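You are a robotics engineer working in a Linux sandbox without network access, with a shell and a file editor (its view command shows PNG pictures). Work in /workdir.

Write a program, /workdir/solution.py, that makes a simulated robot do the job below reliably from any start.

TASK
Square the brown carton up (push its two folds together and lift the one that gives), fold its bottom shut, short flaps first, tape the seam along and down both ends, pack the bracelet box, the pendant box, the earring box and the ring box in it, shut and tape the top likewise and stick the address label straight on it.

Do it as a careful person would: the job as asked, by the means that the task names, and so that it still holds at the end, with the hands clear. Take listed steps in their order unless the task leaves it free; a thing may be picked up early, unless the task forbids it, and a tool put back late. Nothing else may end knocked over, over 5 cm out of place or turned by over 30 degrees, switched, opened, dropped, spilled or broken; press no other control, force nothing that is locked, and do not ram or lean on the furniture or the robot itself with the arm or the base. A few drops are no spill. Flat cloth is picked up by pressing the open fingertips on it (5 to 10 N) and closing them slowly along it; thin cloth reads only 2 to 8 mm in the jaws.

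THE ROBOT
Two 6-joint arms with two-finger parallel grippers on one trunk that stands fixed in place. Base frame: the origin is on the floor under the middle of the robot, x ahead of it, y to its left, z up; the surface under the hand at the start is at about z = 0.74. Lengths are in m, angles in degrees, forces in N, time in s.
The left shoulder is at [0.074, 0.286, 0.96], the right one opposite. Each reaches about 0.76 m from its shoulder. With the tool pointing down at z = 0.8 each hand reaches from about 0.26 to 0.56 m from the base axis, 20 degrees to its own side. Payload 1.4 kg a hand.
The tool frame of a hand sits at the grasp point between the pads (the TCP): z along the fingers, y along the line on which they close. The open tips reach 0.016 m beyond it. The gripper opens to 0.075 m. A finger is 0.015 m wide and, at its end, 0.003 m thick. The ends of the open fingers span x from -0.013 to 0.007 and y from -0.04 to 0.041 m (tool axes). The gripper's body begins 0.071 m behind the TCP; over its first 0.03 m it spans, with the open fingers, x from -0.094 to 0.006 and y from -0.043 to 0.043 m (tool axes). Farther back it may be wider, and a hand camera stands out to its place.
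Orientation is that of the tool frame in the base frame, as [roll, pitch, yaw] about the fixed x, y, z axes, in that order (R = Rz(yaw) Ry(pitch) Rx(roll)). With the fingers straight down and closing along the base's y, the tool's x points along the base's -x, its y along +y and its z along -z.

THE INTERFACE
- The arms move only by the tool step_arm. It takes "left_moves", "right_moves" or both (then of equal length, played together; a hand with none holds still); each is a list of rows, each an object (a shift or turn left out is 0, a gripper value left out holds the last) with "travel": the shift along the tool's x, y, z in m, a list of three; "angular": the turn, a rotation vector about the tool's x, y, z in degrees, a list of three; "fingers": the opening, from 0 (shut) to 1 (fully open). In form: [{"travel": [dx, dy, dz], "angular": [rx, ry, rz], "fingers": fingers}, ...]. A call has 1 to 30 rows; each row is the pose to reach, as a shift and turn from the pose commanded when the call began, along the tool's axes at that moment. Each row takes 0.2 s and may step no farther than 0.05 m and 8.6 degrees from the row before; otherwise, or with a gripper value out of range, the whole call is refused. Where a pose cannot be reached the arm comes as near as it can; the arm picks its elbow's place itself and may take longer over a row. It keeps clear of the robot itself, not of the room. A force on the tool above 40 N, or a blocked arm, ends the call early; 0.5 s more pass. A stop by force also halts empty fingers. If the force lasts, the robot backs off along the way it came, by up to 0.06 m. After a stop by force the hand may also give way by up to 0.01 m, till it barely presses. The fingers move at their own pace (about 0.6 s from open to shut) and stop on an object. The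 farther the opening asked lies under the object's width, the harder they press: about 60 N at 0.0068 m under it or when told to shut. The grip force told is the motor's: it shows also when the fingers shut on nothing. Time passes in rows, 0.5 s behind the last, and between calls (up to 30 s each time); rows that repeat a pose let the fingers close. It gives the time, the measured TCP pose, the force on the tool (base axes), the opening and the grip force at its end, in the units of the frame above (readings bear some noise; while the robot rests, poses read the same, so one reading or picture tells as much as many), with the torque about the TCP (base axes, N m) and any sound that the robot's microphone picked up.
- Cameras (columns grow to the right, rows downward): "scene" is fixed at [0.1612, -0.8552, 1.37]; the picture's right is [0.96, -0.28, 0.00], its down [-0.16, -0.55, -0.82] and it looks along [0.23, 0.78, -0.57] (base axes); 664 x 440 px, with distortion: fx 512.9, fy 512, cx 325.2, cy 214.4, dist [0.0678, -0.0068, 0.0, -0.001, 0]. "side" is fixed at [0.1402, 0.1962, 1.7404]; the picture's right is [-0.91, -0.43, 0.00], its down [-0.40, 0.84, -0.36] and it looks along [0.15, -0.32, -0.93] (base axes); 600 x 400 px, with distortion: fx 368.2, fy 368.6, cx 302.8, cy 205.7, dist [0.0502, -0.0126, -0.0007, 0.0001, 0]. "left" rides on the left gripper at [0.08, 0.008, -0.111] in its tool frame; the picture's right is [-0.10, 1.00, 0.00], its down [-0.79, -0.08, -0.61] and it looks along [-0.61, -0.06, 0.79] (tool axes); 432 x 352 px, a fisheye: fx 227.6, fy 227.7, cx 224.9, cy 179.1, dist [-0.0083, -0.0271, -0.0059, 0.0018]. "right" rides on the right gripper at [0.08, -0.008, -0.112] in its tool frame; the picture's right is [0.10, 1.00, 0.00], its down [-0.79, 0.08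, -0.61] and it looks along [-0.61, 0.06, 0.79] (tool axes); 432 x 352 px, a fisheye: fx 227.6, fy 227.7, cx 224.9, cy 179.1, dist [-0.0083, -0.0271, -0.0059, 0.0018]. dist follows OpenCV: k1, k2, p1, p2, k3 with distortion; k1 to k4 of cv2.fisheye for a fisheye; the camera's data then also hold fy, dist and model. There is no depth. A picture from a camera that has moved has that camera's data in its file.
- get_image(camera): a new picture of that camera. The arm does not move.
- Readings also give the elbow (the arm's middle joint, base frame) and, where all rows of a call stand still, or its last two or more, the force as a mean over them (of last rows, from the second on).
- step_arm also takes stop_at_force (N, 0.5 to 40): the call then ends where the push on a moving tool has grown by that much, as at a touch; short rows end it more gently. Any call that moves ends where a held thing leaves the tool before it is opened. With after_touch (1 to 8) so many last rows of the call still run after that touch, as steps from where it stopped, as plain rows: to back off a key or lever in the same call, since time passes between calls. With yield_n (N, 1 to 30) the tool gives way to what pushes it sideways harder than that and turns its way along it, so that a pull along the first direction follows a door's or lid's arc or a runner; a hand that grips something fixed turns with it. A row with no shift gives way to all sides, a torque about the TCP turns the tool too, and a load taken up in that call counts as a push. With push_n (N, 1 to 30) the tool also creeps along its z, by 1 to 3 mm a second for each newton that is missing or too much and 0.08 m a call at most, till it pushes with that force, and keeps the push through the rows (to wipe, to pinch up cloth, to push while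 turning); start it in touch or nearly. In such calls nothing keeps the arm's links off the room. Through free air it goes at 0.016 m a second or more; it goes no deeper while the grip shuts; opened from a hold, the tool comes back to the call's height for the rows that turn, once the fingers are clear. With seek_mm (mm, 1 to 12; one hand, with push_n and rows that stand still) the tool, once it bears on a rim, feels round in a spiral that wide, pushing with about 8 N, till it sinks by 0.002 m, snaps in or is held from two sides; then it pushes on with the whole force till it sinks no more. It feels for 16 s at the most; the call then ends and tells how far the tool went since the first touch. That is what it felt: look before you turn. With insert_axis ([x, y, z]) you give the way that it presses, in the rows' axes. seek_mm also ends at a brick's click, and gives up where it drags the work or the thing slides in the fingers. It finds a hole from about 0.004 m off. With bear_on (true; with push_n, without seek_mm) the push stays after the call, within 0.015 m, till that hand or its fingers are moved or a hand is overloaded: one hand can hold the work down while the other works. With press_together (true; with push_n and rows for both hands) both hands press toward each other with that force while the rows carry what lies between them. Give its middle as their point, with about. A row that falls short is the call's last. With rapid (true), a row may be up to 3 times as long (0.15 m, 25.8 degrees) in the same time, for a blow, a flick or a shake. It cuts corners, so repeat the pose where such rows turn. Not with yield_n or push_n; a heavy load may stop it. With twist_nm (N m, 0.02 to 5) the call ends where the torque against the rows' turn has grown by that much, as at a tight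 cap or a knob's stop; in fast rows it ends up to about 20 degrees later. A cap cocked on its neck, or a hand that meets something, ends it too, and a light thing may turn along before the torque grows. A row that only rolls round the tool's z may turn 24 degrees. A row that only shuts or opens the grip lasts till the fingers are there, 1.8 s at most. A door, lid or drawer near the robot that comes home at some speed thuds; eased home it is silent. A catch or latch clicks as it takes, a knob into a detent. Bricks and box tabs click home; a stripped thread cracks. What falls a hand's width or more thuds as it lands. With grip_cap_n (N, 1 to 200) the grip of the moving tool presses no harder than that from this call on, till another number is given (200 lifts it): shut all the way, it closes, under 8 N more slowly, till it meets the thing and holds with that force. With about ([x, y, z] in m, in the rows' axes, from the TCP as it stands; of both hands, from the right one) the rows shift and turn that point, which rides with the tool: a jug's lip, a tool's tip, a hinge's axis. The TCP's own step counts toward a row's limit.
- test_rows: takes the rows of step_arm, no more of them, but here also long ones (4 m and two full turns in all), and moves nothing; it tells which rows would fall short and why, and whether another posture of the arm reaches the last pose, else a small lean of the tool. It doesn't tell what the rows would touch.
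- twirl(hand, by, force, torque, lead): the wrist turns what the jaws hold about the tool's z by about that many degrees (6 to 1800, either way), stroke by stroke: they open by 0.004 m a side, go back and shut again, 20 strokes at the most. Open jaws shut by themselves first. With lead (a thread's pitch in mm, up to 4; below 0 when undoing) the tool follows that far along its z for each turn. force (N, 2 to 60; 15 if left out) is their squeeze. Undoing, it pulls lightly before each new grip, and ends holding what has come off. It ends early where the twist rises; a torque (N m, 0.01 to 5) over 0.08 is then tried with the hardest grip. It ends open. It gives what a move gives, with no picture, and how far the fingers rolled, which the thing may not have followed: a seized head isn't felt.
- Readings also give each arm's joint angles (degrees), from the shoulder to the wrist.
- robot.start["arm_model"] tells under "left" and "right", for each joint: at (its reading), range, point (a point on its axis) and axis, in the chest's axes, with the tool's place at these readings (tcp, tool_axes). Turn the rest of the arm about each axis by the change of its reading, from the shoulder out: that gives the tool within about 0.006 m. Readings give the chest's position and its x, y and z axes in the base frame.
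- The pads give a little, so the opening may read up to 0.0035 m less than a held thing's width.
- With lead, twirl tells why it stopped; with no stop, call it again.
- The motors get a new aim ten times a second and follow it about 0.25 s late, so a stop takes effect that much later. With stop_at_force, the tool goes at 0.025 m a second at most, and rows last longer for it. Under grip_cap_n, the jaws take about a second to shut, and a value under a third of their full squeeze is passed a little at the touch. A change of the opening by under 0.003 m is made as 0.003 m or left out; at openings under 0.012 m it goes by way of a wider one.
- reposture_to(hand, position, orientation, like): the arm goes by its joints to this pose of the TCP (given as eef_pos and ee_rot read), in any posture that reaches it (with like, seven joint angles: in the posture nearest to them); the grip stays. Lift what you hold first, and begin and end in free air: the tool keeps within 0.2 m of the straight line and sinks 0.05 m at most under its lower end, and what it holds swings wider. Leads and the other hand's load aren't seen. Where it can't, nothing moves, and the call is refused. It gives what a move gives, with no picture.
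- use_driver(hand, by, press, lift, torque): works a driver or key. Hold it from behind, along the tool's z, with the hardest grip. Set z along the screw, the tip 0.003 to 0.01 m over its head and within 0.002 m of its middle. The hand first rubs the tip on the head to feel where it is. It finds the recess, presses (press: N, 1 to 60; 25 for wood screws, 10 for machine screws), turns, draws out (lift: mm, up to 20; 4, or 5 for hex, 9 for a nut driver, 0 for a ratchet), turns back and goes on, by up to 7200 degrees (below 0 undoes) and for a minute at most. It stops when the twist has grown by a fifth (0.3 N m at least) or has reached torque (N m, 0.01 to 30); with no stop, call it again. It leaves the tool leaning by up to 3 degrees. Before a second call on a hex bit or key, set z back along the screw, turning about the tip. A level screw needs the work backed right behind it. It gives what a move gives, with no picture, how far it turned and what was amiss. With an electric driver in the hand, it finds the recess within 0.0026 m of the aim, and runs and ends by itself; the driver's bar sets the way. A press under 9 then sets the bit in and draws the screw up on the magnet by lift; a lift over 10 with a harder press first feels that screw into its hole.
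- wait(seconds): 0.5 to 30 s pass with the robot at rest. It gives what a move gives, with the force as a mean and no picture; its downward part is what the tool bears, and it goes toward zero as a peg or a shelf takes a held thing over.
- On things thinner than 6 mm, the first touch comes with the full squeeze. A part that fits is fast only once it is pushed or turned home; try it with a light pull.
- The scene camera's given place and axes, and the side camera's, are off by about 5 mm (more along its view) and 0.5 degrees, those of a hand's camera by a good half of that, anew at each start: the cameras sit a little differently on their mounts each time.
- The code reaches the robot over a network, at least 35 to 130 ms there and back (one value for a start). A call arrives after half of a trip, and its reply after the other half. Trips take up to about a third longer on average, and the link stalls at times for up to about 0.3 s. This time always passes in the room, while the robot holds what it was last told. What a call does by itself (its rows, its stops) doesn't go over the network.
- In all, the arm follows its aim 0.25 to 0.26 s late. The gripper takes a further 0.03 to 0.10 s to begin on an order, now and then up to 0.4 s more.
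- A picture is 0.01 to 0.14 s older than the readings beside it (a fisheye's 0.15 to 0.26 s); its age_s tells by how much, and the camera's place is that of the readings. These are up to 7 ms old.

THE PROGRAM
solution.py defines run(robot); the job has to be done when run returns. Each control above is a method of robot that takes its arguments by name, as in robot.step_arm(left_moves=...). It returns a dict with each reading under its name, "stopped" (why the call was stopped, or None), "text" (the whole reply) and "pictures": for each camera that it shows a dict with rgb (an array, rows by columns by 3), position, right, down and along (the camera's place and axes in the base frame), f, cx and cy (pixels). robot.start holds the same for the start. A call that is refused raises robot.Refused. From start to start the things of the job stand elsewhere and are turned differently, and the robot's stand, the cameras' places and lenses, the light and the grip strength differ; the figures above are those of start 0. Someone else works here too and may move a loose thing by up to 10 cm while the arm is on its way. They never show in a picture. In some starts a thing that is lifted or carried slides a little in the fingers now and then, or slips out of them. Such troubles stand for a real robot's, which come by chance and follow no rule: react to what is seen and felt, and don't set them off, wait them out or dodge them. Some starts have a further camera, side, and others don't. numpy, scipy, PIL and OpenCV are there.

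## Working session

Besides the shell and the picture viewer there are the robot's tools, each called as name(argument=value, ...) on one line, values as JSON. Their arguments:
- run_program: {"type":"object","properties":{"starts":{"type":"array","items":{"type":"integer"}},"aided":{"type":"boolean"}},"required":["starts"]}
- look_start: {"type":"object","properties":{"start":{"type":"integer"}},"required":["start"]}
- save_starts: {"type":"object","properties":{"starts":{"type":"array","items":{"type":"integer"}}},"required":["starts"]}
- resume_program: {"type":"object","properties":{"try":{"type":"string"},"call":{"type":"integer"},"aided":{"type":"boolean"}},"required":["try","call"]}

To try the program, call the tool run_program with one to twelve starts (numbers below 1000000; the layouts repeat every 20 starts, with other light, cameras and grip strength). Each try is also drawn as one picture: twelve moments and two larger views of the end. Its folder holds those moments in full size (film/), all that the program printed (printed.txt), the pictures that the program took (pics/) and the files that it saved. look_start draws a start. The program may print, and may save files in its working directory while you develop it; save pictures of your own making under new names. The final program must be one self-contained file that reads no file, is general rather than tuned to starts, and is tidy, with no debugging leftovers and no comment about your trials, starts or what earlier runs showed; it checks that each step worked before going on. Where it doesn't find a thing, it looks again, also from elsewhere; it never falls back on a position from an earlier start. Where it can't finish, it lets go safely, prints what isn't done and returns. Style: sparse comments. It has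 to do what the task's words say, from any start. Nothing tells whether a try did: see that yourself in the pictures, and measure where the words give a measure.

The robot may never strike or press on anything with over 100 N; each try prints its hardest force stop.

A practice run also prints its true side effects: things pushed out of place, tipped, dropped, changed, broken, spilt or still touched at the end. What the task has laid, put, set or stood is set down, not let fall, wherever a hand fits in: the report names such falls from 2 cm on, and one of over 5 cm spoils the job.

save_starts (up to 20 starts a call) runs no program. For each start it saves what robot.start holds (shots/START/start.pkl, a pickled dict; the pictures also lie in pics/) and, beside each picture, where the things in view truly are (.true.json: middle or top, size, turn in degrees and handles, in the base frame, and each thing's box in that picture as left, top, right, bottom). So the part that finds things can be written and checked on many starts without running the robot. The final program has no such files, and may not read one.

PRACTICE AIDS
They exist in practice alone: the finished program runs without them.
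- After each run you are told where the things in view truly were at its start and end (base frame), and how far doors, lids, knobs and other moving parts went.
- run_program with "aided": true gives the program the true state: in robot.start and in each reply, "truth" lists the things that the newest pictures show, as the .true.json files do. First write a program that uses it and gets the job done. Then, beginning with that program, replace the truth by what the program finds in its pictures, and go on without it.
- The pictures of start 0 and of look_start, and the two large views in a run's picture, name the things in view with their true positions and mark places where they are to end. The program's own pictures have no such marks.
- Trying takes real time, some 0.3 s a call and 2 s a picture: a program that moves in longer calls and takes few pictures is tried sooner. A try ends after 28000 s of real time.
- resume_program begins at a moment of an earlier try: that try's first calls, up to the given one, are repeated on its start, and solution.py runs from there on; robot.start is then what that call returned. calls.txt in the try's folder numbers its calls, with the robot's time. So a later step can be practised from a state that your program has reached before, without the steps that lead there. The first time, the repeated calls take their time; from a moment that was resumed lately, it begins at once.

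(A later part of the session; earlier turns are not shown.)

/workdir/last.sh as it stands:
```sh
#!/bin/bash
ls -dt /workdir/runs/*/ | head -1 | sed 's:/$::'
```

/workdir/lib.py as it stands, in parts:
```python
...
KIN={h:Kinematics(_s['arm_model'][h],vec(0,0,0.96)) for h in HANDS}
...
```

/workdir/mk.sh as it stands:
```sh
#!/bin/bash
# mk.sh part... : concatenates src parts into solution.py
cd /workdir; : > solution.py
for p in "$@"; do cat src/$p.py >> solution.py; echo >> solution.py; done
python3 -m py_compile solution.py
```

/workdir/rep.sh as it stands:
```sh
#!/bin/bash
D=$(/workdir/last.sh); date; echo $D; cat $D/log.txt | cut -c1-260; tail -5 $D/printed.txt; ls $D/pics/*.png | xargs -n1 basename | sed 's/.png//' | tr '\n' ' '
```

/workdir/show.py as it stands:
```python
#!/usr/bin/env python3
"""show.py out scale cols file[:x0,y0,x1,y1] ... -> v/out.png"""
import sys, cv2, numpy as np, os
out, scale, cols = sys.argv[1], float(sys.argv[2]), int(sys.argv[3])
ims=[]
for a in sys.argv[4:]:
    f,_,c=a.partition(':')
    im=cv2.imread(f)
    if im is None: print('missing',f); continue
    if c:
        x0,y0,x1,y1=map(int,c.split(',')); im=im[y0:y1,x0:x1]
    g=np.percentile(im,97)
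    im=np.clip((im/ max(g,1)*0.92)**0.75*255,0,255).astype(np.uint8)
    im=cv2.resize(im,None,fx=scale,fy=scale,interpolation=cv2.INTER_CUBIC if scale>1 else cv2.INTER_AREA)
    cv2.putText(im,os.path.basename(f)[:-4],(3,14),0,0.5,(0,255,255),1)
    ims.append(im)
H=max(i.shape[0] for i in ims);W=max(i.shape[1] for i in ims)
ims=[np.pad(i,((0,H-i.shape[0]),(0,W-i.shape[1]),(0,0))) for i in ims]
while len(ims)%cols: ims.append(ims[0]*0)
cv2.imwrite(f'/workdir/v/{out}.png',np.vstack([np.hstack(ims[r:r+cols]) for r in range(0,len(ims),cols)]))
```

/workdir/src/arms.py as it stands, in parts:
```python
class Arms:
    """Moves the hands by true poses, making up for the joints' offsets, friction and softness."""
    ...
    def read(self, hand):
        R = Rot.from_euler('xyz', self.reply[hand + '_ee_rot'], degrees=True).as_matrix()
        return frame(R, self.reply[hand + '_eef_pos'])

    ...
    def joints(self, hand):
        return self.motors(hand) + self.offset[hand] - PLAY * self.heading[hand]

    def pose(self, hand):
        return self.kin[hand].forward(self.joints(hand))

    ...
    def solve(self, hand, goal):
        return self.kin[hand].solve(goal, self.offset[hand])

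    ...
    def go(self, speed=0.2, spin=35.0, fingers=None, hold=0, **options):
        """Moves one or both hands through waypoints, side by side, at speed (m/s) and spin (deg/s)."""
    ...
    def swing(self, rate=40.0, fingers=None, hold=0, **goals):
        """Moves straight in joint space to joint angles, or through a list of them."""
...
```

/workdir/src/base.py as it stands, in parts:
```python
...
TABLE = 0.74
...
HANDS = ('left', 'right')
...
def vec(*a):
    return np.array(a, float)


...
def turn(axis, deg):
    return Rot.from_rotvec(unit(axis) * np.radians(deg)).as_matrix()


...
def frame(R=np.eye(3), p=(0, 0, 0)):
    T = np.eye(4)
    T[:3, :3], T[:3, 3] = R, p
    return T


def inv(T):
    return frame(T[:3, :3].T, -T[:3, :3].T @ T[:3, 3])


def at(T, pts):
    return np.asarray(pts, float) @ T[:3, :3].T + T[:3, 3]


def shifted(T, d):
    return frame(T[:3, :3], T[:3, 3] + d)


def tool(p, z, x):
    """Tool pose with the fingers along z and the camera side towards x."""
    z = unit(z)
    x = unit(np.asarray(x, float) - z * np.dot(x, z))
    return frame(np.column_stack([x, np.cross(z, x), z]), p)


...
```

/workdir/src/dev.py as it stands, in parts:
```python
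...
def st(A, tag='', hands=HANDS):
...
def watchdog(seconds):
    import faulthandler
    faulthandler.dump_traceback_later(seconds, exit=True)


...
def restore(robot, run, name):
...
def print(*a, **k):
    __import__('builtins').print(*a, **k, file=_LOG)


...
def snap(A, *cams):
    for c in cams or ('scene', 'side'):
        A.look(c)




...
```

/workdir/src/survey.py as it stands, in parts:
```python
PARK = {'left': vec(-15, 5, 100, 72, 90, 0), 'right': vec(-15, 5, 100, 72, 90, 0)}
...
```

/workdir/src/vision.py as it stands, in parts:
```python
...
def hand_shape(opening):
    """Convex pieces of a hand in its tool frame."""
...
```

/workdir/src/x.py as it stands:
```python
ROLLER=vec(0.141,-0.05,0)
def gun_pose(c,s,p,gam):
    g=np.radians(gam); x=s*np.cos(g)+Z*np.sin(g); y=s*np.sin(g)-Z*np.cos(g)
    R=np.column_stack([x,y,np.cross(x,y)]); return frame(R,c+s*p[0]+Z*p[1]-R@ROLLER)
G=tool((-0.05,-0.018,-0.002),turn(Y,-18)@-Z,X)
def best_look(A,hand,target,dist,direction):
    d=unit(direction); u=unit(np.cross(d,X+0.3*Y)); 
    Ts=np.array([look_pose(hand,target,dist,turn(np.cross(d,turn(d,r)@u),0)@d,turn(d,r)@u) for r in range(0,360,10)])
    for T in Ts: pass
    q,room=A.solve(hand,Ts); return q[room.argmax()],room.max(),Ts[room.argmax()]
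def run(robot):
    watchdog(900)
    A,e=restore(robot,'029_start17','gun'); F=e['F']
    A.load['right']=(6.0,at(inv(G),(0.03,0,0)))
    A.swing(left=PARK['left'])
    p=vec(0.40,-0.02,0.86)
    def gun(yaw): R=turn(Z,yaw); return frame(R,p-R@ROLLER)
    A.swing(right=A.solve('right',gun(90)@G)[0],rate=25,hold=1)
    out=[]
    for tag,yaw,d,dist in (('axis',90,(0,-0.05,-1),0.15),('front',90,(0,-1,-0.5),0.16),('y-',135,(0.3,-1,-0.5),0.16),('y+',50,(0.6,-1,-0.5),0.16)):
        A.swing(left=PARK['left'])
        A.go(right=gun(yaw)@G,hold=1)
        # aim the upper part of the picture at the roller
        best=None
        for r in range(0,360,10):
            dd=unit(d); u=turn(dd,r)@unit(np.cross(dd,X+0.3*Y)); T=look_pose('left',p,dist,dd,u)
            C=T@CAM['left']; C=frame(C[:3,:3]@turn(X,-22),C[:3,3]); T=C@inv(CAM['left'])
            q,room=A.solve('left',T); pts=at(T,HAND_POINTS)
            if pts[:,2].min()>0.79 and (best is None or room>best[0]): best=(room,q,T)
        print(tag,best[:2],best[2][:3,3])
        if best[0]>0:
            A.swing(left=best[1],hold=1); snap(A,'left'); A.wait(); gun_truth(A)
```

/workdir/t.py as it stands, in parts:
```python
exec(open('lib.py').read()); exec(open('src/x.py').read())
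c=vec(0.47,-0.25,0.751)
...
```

View /workdir/v/a.png

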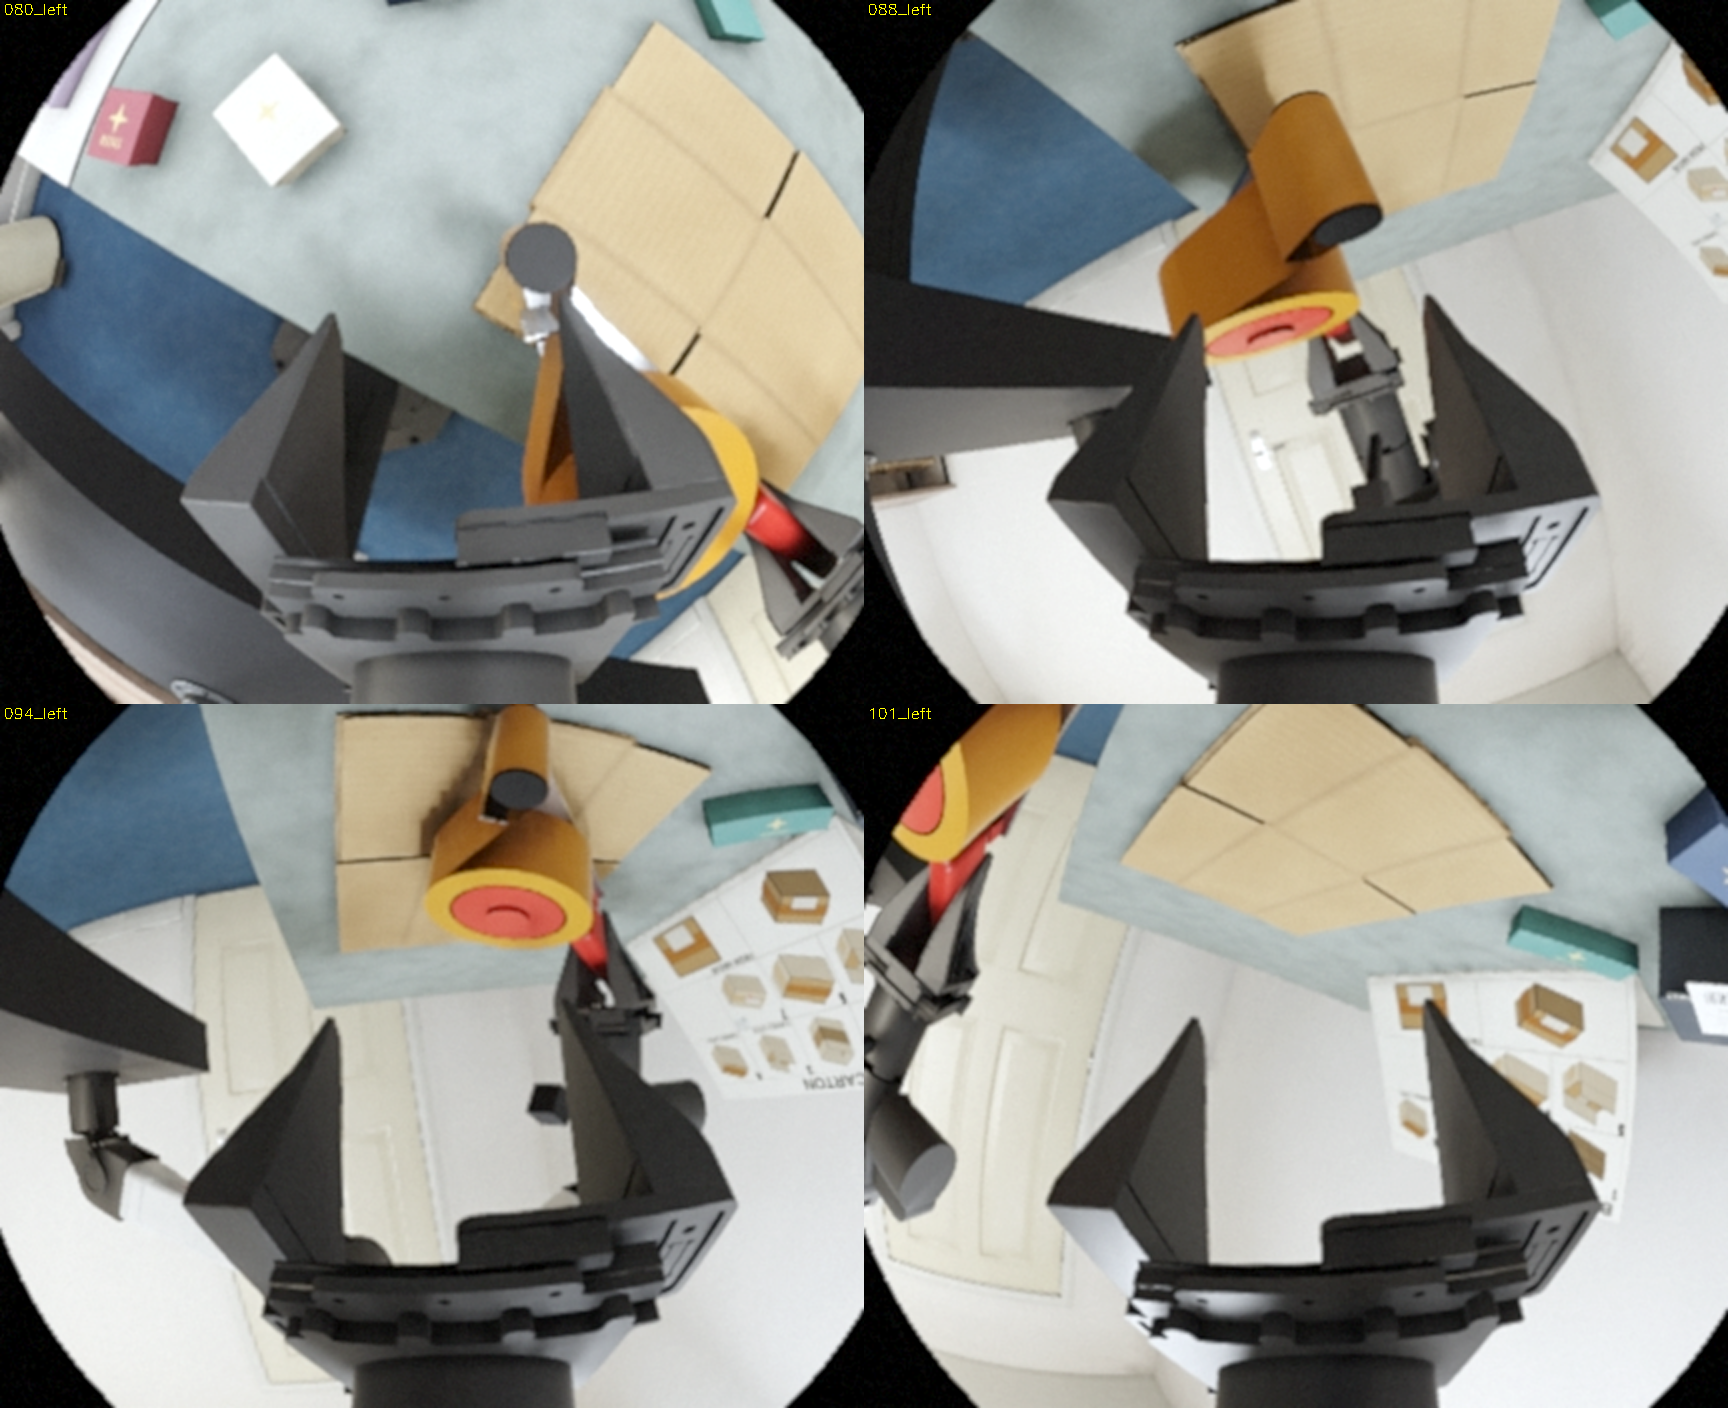

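```bash
cd /workdir; python3 - <<'E'
s=open('src/x.py').read()
s=s[:s.index('def best_look')]+'''def run(robot):
    watchdog(900)
    A,e=restore(robot,'029_start17','gun'); F=e['F']
    A.load['right']=(6.5,at(inv(G),(0.03,0,0)))
    A.swing(left=PARK['left'])
    s=turn(Z,90)@X
    def step(tag,p,gam,f=0,speed=0.05,hold=2):
        A.go(right=gun_pose(c,s,p,gam)@G,speed=speed,spin=20,hold=hold,push=dict(right=-Z*f)); st(A,tag,['right'])
        g=A.pose('right')@inv(G); r=at(g,ROLLER)-c; print('      roller',np.round([r@s*1000,r[2]*1000],1),'tilt',np.degrees(g[2,2]).round(1),(A.aim['right']-A.joints('right')).round(1))
    for x,gam,f in ((0.478,-100,18),(0.478,-135,14),(0.478,-65,14),(0.375,-110,14)):
        c=vec(x,-0.2,0.751)
        step('near',(-0.04,0.03),gam,speed=0.12)
        step('down',(-0.04,0.012),gam,f,hold=6)
        step('roll',(0.05,0.012),gam,f,speed=0.03)
        snap(A,'scene')
        step('lift',(0.07,0.04),gam,0)
        snap(A,'scene')
'''
open('src/x.py','w').write(s)
E
./mk.sh base arms vision survey dev x
```

```text
(no output)
```

resume_program(try="029_start17", call=53, aided=true)

```text
start 17: the program ran to its end; ended at 135 s after 25 calls; force stops 0; side effects: parcel gun is still touched; picture: runs/032_start17/film.png
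truly, at the start (base frame, m): brown carton middle [0.468, -0.131, 0.742], turned -91.0 degrees; bracelet box middle [0.666, -0.05, 0.753], turned 44.0 degrees; brown carton inside top [0.426, -0.131, 0.813], turned -91.0 degrees; pendant box middle [0.543, 0.116, 0.755], turned 130.0 degrees; earring box middle [0.398, 0.126, 0.754], turned -22.0 degrees; ring box middle [0.356, 0.236, 0.759], turned -83.0 degrees; address label middle [0.639, 0.101, 0.815], turned -88.0 degrees; brown carton front bottom flap middle [0.384, -0.13, 0.742], turned to 0.0 degrees (shut 90.0, open 0.0); brown carton left bottom flap middle [0.389, -0.1, 0.748], turned to 0.0 degrees (shut 90.0, open 0.0); brown carton back bottom flap middle [0.382, -0.27, 0.751], turned to 0.0 degrees (shut 90.0, open 0.0); care box middle [0.475, 0.455, 0.755], turned -90.0 degrees; brown carton left wall middle [0.469, -0.101, 0.748], turned to 2.0 degrees (shut 90.0, open 0.0); brown carton right bottom flap middle [0.386, -0.3, 0.744], turned to -0.0 degrees (shut 90.0, open 0.0); brown carton back wall middle [0.466, -0.271, 0.751], turned to 178.0 degrees (shut 90.0, open 0.0); brown carton right wall middle [0.466, -0.302, 0.744], turned to 2.0 degrees (shut 90.0, open 0.0); brown carton left top flap middle [0.549, -0.103, 0.748], turned to 0.0 degrees (shut 90.0, open 0.0)
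truly, at the end (base frame, m): brown carton middle [0.468, -0.131, 0.742], turned -91.0 degrees; bracelet box middle [0.666, -0.05, 0.753], turned 44.0 degrees; brown carton inside top [0.426, -0.131, 0.814], turned -91.0 degrees; pendant box middle [0.543, 0.116, 0.755], turned 130.0 degrees; earring box middle [0.398, 0.126, 0.754], turned -22.0 degrees; ring box middle [0.356, 0.236, 0.759], turned -83.0 degrees; address label middle [0.639, 0.101, 0.815], turned -88.0 degrees; red tape gun middle [0.36, -0.132, 0.938], turned -91.0 degrees; brown carton left bottom flap middle [0.389, -0.1, 0.748], turned to 0.3 degrees (shut 90.0, open 0.0); brown carton front bottom flap middle [0.384, -0.13, 0.742], turned to 0.1 degrees (shut 90.0, open 0.0); brown carton left wall middle [0.469, -0.101, 0.748], turned to 2.0 degrees (shut 90.0, open 0.0); care box middle [0.475, 0.455, 0.755], turned -90.0 degrees; brown carton back bottom flap middle [0.382, -0.27, 0.75], turned to 0.5 degrees (shut 90.0, open 0.0); brown carton left top flap middle [0.549, -0.102, 0.748], turned to -0.0 degrees (shut 90.0, open 0.0); brown carton front top flap middle [0.552, -0.133, 0.742], turned to 0.1 degrees (shut 90.0, open 0.0); brown carton back wall middle [0.466, -0.271, 0.751], turned to 178.0 degrees (shut 90.0, open 0.0)
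truly, parts that move: brown carton front bottom flap turns from 90 (shut) to 0 (open) degrees: 0 at the start, 0 to 0.1 on the way, 0.1 at the end; brown carton left bottom flap turns from 90 (shut) to 0 (open) degrees: 0 at the start, 0 to 0.3 on the way, 0.3 at the end; brown carton back bottom flap turns from 90 (shut) to 0 (open) degrees: 0 at the start, 0 to 0.6 on the way, 0.5 at the end; brown carton left wall turns from 90 (shut) to 0 (open) degrees: 2 at the start, 2 to 2 on the way, 2 at the end; brown carton right bottom flap turns from 90 (shut) to 0 (open) degrees: -0 at the start, -0.1 to -0 on the way, -0.1 at the end; brown carton back wall turns from 90 (shut) to 0 (open) degrees: 178 at the start, 178 to 178 on the way, 178 at the end; brown carton right wall turns from 90 (shut) to 0 (open) degrees: 2 at the start, 2 to 2 on the way, 2 at the end; brown carton left top flap turns from 90 (shut) to 0 (open) degrees: 0 at the start, 0 to 0 on the way, -0 at the end
```

```bash
cd /workdir; ./rep.sh; D=$(./last.sh)/pics; ./show.py a 1.65 4 $(ls $D/*_scene.png | sed 's/$/:200,130,460,350/')
```

```text
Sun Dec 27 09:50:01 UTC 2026
/workdir/runs/032_start17
[90.9] near stop=None | r p[ 0.479 -0.239  0.973] lag[-1 -1 -2] 1.4d F[ 2 -1  0] w21.8
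      roller [-42.   28.5] tilt 1.3 [ 0.2  0.1  0.7 -2.2  0.5  0.2]
[93.1] down stop=None | r p[ 0.484 -0.242  0.96 ] lag[ 4 -4  3] 2.9d F[-1 -2 12] w21.8
      roller [-43.2  15.5] tilt -2.6 [ 0.2 -0.9 -0.9  4.4 -1.1  0.2]
[97.1] roll stop=None | r p[ 0.488 -0.151  0.962] lag[ 8 -3  5] 2.6d F[-3 -4  8] w21.8
      roller [47.8 17.3] tilt -2.4 [ 0.5 -1.  -0.   3.8 -0.8  1.1]
[99.0] lift stop=None | r p[ 0.477 -0.131  0.978] lag[-3 -3 -7] 1.8d F[ 1 -1 -9] w21.8
      roller [65.1 33.3] tilt 1.7 [ 0.2 -0.  -0.1 -1.9  0.2 -0.5]
[101.9] near stop=None | r p[ 0.481 -0.128  0.943] lag[ 1 -1  4] 0.4d F[-5 -4  0] w21.8
      roller [-41.8  34.7] tilt -0.1 [ 0.2  0.4  0.3 -0.5  0.1  0.6]
[104.1] down stop=None | r p[ 0.475 -0.138  0.91 ] lag[ -5 -11 -11] 6.8d F[1 0 7] w21.8
      roller [-67.2  14.4] tilt 2.6 [ 0.1 -1.4 -0.8 -0.4 -1.6  4.3]
[108.1] roll stop=None | r p[ 0.469 -0.059  0.896] lag[-11 -21 -24] 13.2d F[-3 -9  4] w21.8
      roller [-1.2 14.9] tilt 5.8 [ 0.2 -1.9 -1.4 -4.9 -1.7  5.4]
[110.0] lift stop=None | r p[ 0.48  -0.019  0.945] lag[ 0 -1 -4] 0.7d F[ 1 -1 -9] w21.8
      roller [67.6 36.9] tilt 0.5 [ 0.1 -0.3 -0.  -0.6  0.  -0.3]
[114.7] near stop=None | r p[ 0.476 -0.348  0.936] lag[-4  1 -5] 1.9d F[-8  4 -2] w21.8
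      roller [-36.9  26.4] tilt 1.7 [-0.1  0.3 -0.1 -2.  -0.4 -0.2]
[117.0] down stop=None | r p[ 0.477 -0.345  0.917] lag[-3  5 -6] 3.9d F[1 0 7] w21.8
      roller [-24.8  14. ] tilt 0.7 [ 0.3 -1.3 -0.8  1.7  1.3 -3.5]
[121.0] roll stop=None | r p[ 0.474 -0.256  0.913] lag[-6  3 -9] 4.6d F[ 6 -1  0] w21.8
      roller [64.7 11.1] tilt 2.1 [ 0.2 -0.8 -1.1  0.3  0.7 -4.1]
[122.9] lift stop=None | r p[ 0.475 -0.242  0.942] lag[-5 -2 -9] 3.3d F[  0   0 -10] w21.8
      roller [70.8 33.3] tilt 3.0 [ 0.2  0.2  0.3 -3.4 -0.3 -1.3]
[126.4] near stop=None | r p[ 0.378 -0.206  0.976] lag[ 1 -1  5] 0.1d F[ 7  3 -3] w21.8
      roller [-41.1  34.7] tilt 0.0 [ 0.3  0.6  0.8 -1.4  0.3  0.2]
[128.6] down stop=None | r p[ 0.379 -0.21   0.955] lag[ 2 -6  1] 2.2d F[ 1  0 11] w21.8
      roller [-50.8  14.4] tilt -0.8 [ 0.2 -0.9 -0.2  1.8 -1.7  1.6]
[132.6] roll stop=None | r p[ 0.374 -0.138  0.946] lag[ -3 -24  -7] 10.3d F[-1 -7  6] w21.8
      roller [-5.6 14.1] tilt 1.6 [ 0.7 -1.1 -0.5 -2.4 -3.8  5.9]
[134.5] lift stop=None | r p[ 0.377 -0.095  0.981] lag[ 0  0 -1] 0.6d F[  2  -2 -10] w21.8
      roller [69.6 39.5] tilt 0.5 [ 0.2  0.1  0.2 -0.8  0.6 -0.1]
076_scene 078_scene 083_scene 085_scene 090_scene 092_scene 097_scene 099_scene 
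```

View /workdir/v/a.png

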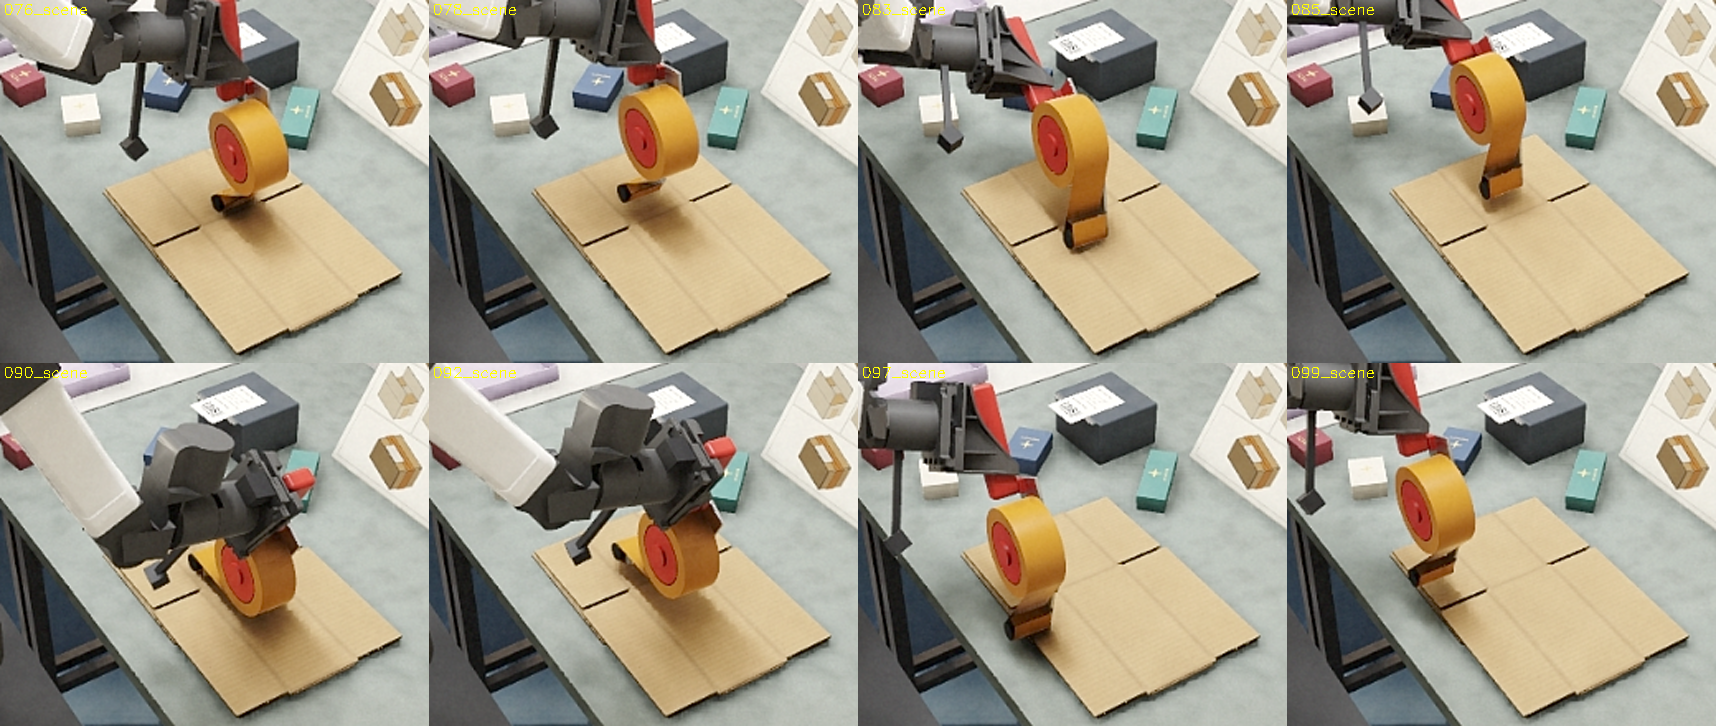

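```bash
cd /workdir
cat > src/room.py <<'E'

def skin(pieces, step=0.02):
    """Points along the edges of convex pieces."""
    pts = []
    for piece in pieces:
        for i, p in enumerate(piece):
            for j in (i ^ 1, i ^ 2, i ^ 4):
                if i < j:
                    pts += list(np.linspace(p, piece[j], 2 + int(np.linalg.norm(piece[j] - p) / step)))
    pts = np.array(pts)
    return pts[np.unique(np.round(pts / (0.5 * step)), axis=0, return_index=True)[1]]


def solid(T, *size):
    return inv(T), vec(*size) / 2


def gap_to(pts, solids):
    """Signed distance from points (any leading shape) to the nearest of some blocks."""
    gap = np.full(pts.shape[:-1], np.inf)
    for T, half in solids:
        d = np.abs(at(T, pts)) - half
        gap = np.minimum(gap, np.linalg.norm(np.maximum(d, 0), axis=-1) + np.minimum(d.max(-1), 0))
    return gap


def carried(T, pts):
    return np.einsum('...ij,nj->...ni', T[..., :3, :3], pts) + T[..., None, :3, 3]


def arm_balls(kin, q):
    """Centres (any leading shape) and radii of balls round the forearm and the wrist."""
    q = np.radians(q)
    bearing, lean = kin.axes[0, 2] * q[..., 0], q[..., 1]
    fore, pitch = lean + q[..., 2] - np.pi / 2, lean + q[..., 2] + q[..., 3] - np.pi / 2
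    out = np.stack([np.cos(bearing), np.sin(bearing), 0 * bearing], -1)
    along = lambda t: out * np.cos(t)[..., None] - Z * np.sin(t)[..., None]
    over = lambda t: along(t - np.pi / 2)
    shoulder = kin.points[0] + out * kin.shoulder[0] + Z * kin.shoulder[2]
    elbow = shoulder + kin.upper * over(lean)
    bend = elbow + kin.fore[0] * along(fore) + kin.fore[2] * over(fore)
    wrist = bend + kin.neck * along(pitch)
    centres = [shoulder + (elbow - shoulder) * s for s in (0.2, 0.6, 1)] + [bend - along(fore) * d for d in (0.16, 0.08, 0)]
    return np.stack(centres + [wrist, wrist + 0.05 * over(pitch)], -2), vec(0.045, 0.04, 0.05, 0.04, 0.035, 0.04, 0.035, 0.04)


PLATFORM = solid(frame(p=(-0.04, 0, 0.43)), 0.4, 1.0, 0.86)
TABLETOP = solid(frame(p=(0.6, 0, TABLE - 0.05)), 1.0, 2.0, 0.1)
SKINS = {w: skin(hand_shape(w)) for w in (0.0, 0.025, 0.05, 0.075)}


def hand_skin(opening, behind=None):
    pts = SKINS[min(SKINS, key=lambda w: abs(w - opening))]
    return pts if behind is None else pts[pts[:, 2] < -behind]


def body(arms, hand, T, opening):
    """Points and radii that cover a hand at poses T together with its arm."""
    pts = carried(T, hand_skin(opening))
    centres, radii = arm_balls(arms.kin[hand], arms.solve(hand, T)[0])
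    return np.concatenate([pts, centres], -2), np.r_[np.zeros(pts.shape[-2]), radii]


def between(a, b):
    """Least distance between two bodies, pose by pose."""
    d = np.linalg.norm(a[0][..., :, None, :] - b[0][..., None, :, :], axis=-1) - a[1][:, None] - b[1]
    return d.min((-1, -2))


def ease(arms, hand, T, opening, solids, work=(), behind=0.02):
    """How much room (m) poses leave: to joint limits, the robot's stand, solids, and, but for the fingertips, the work."""
    q, room = arms.solve(hand, T)
    centres, radii = arm_balls(arms.kin[hand], q)
    pts, rest = carried(T, hand_skin(opening)), carried(T, hand_skin(opening, behind))
    gaps = [room / 500, gap_to(pts, [PLATFORM]).min(-1) - 0.015, gap_to(pts, solids).min(-1),
            gap_to(rest, [TABLETOP, *work]).min(-1),
            (gap_to(centres[..., 3:, :], [PLATFORM, TABLETOP, *solids, *work]) - radii[3:]).min(-1)]
    return np.min(gaps, axis=0)
E
cat > t.py <<'E'
exec(open('lib.py').read()); exec(open('src/room.py').read())
A=Arms.__new__(Arms); A.kin=KIN; A.offset={h:np.zeros(6) for h in HANDS}
P([len(s) for s in SKINS.values()])
def grasp(side,cone,az,sx,c=(0,0)):
    # carton frame: x=a, y=b, z=c ; side=-1 left wall
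    lean=turn(X,az)@Y; n=-side*X
    z=n*np.cos(np.radians(cone))+lean*np.sin(np.radians(cone)); x=sx*(lean*np.cos(np.radians(cone))-n*np.sin(np.radians(cone)))
    T=tool((side*0.1035,*c),z,x); return shifted(T,-0.016*T[:3,2])
def Kpose(x,y,yaw,ang,lift):
    R=turn(Z,yaw)@turn(X,ang); h=np.abs(R[2,1])*0.1195+np.abs(R[2,2])*0.0735
    return frame(R,(x,y,TABLE+h+lift))
for (a0,a1) in ((0,-90),(-90,0),(-90,-180),(0,90),(-180,-270)):
  for x,y,yaw in ((0.36,-0.15,-90),(0.42,-0.15,-90),(0.47,-0.15,-90),(0.42,-0.15,-70),(0.42,-0.05,-90),(0.42,-0.22,-90)):
    Ks=np.array([Kpose(x,y,yaw,a,0.01) for a in np.linspace(a0,a1,5)]); s=''
    for h,side in (('left',-1),('right',1)):
        opts=[(cone,az,sx) for cone in (0,15,30,45,55) for az in range(0,360,20) for sx in (1,-1)]
        T=np.array([Ks@grasp(side,*o) for o in opts])
        e=ease(A,h,T,0.05,[solid(frame(p=(0.5,0,0.74)),0.6,2,0.08)]).min(1)
        own=np.array([gap_to(at(grasp(side,*o),hand_skin(0.05,0.02)),[solid(np.eye(4),0.207,0.239,0.147)]).min() for o in opts])
        e=np.minimum(e,own*3); i=e.argmax(); s+=f' {h} {opts[i]} {e[i]*1000:.0f}'
    P(a0,a1,x,y,yaw,s)
E
timeout 500 python3 t.py
```

```text
[249, 240, 270, 270]
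0 -90 0.36 -0.15 -90  left (30, 320, 1) 10 right (55, 340, -1) -6
0 -90 0.42 -0.15 -90  left (30, 320, 1) 10 right (55, 340, -1) -6
0 -90 0.47 -0.15 -90  left (30, 340, 1) 3 right (30, 0, -1) -10
0 -90 0.42 -0.15 -70  left (30, 280, 1) 12 right (45, 0, -1) -10
0 -90 0.42 -0.05 -90  left (30, 320, 1) 10 right (15, 340, 1) -3
0 -90 0.42 -0.22 -90  left (30, 320, 1) 10 right (55, 340, -1) -8
-90 0 0.36 -0.15 -90  left (30, 320, 1) 10 right (55, 340, -1) -6
-90 0 0.42 -0.15 -90  left (30, 320, 1) 10 right (55, 340, -1) -6
-90 0 0.47 -0.15 -90  left (30, 340, 1) 3 right (30, 0, -1) -10
-90 0 0.42 -0.15 -70  left (30, 280, 1) 12 right (45, 0, -1) -10
-90 0 0.42 -0.05 -90  left (30, 320, 1) 10 right (15, 340, 1) -3
-90 0 0.42 -0.22 -90  left (30, 320, 1) 10 right (55, 340, -1) -8
-90 -180 0.36 -0.15 -90  left (30, 40, 1) 10 right (55, 60, -1) 17
-90 -180 0.42 -0.15 -90  left (30, 40, 1) 10 right (45, 80, -1) 15
-90 -180 0.47 -0.15 -90  left (30, 80, 1) 10 right (45, 80, -1) 15
-90 -180 0.42 -0.15 -70  left (30, 40, 1) 10 right (55, 80, -1) -1
-90 -180 0.42 -0.05 -90  left (55, 60, -1) 16 right (55, 60, -1) 17
-90 -180 0.42 -0.22 -90  left (30, 80, 1) 12 right (55, 80, -1) 31
0 90 0.36 -0.15 -90  left (30, 220, 1) 10 right (55, 240, -1) 17
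0 90 0.42 -0.15 -90  left (30, 220, 1) 10 right (45, 260, -1) 15
0 90 0.47 -0.15 -90  left (30, 260, 1) 10 right (45, 260, -1) 15
0 90 0.42 -0.15 -70  left (30, 220, 1) 10 right (55, 260, -1) -1
0 90 0.42 -0.05 -90  left (55, 240, -1) 16 right (55, 240, -1) 17
0 90 0.42 -0.22 -90  left (30, 260, 1) 12 right (55, 260, -1) 31
-180 -270 0.36 -0.15 -90  left (30, 140, 1) 10 right (55, 160, -1) -6
-180 -270 0.42 -0.15 -90  left (30, 140, 1) 10 right (55, 160, -1) -6
-180 -270 0.47 -0.15 -90  left (30, 160, 1) 3 right (30, 180, -1) -10
-180 -270 0.42 -0.15 -70  left (30, 100, 1) 12 right (45, 180, -1) -10
-180 -270 0.42 -0.05 -90  left (30, 140, 1) 10 right (15, 160, 1) -3
-180 -270 0.42 -0.22 -90  left (30, 140, 1) 10 right (55, 160, -1) -8
```

```bash
cd /workdir; ls; wc -l src/*.py
```

```text
__pycache__
an1.py
cal1.pkl
cal1.py
cal2.py
last.sh
lib.py
maps.py
mk.sh
pics
plan_cal.py
rep.sh
runs
shots
show.py
solution.py
src
start0
t.py
v
  155 src/arms.py
  175 src/base.py
  105 src/dev.py
   78 src/room.py
   57 src/survey.py
  160 src/vision.py
   22 src/x.py
   19 src/y.py
  771 total
```

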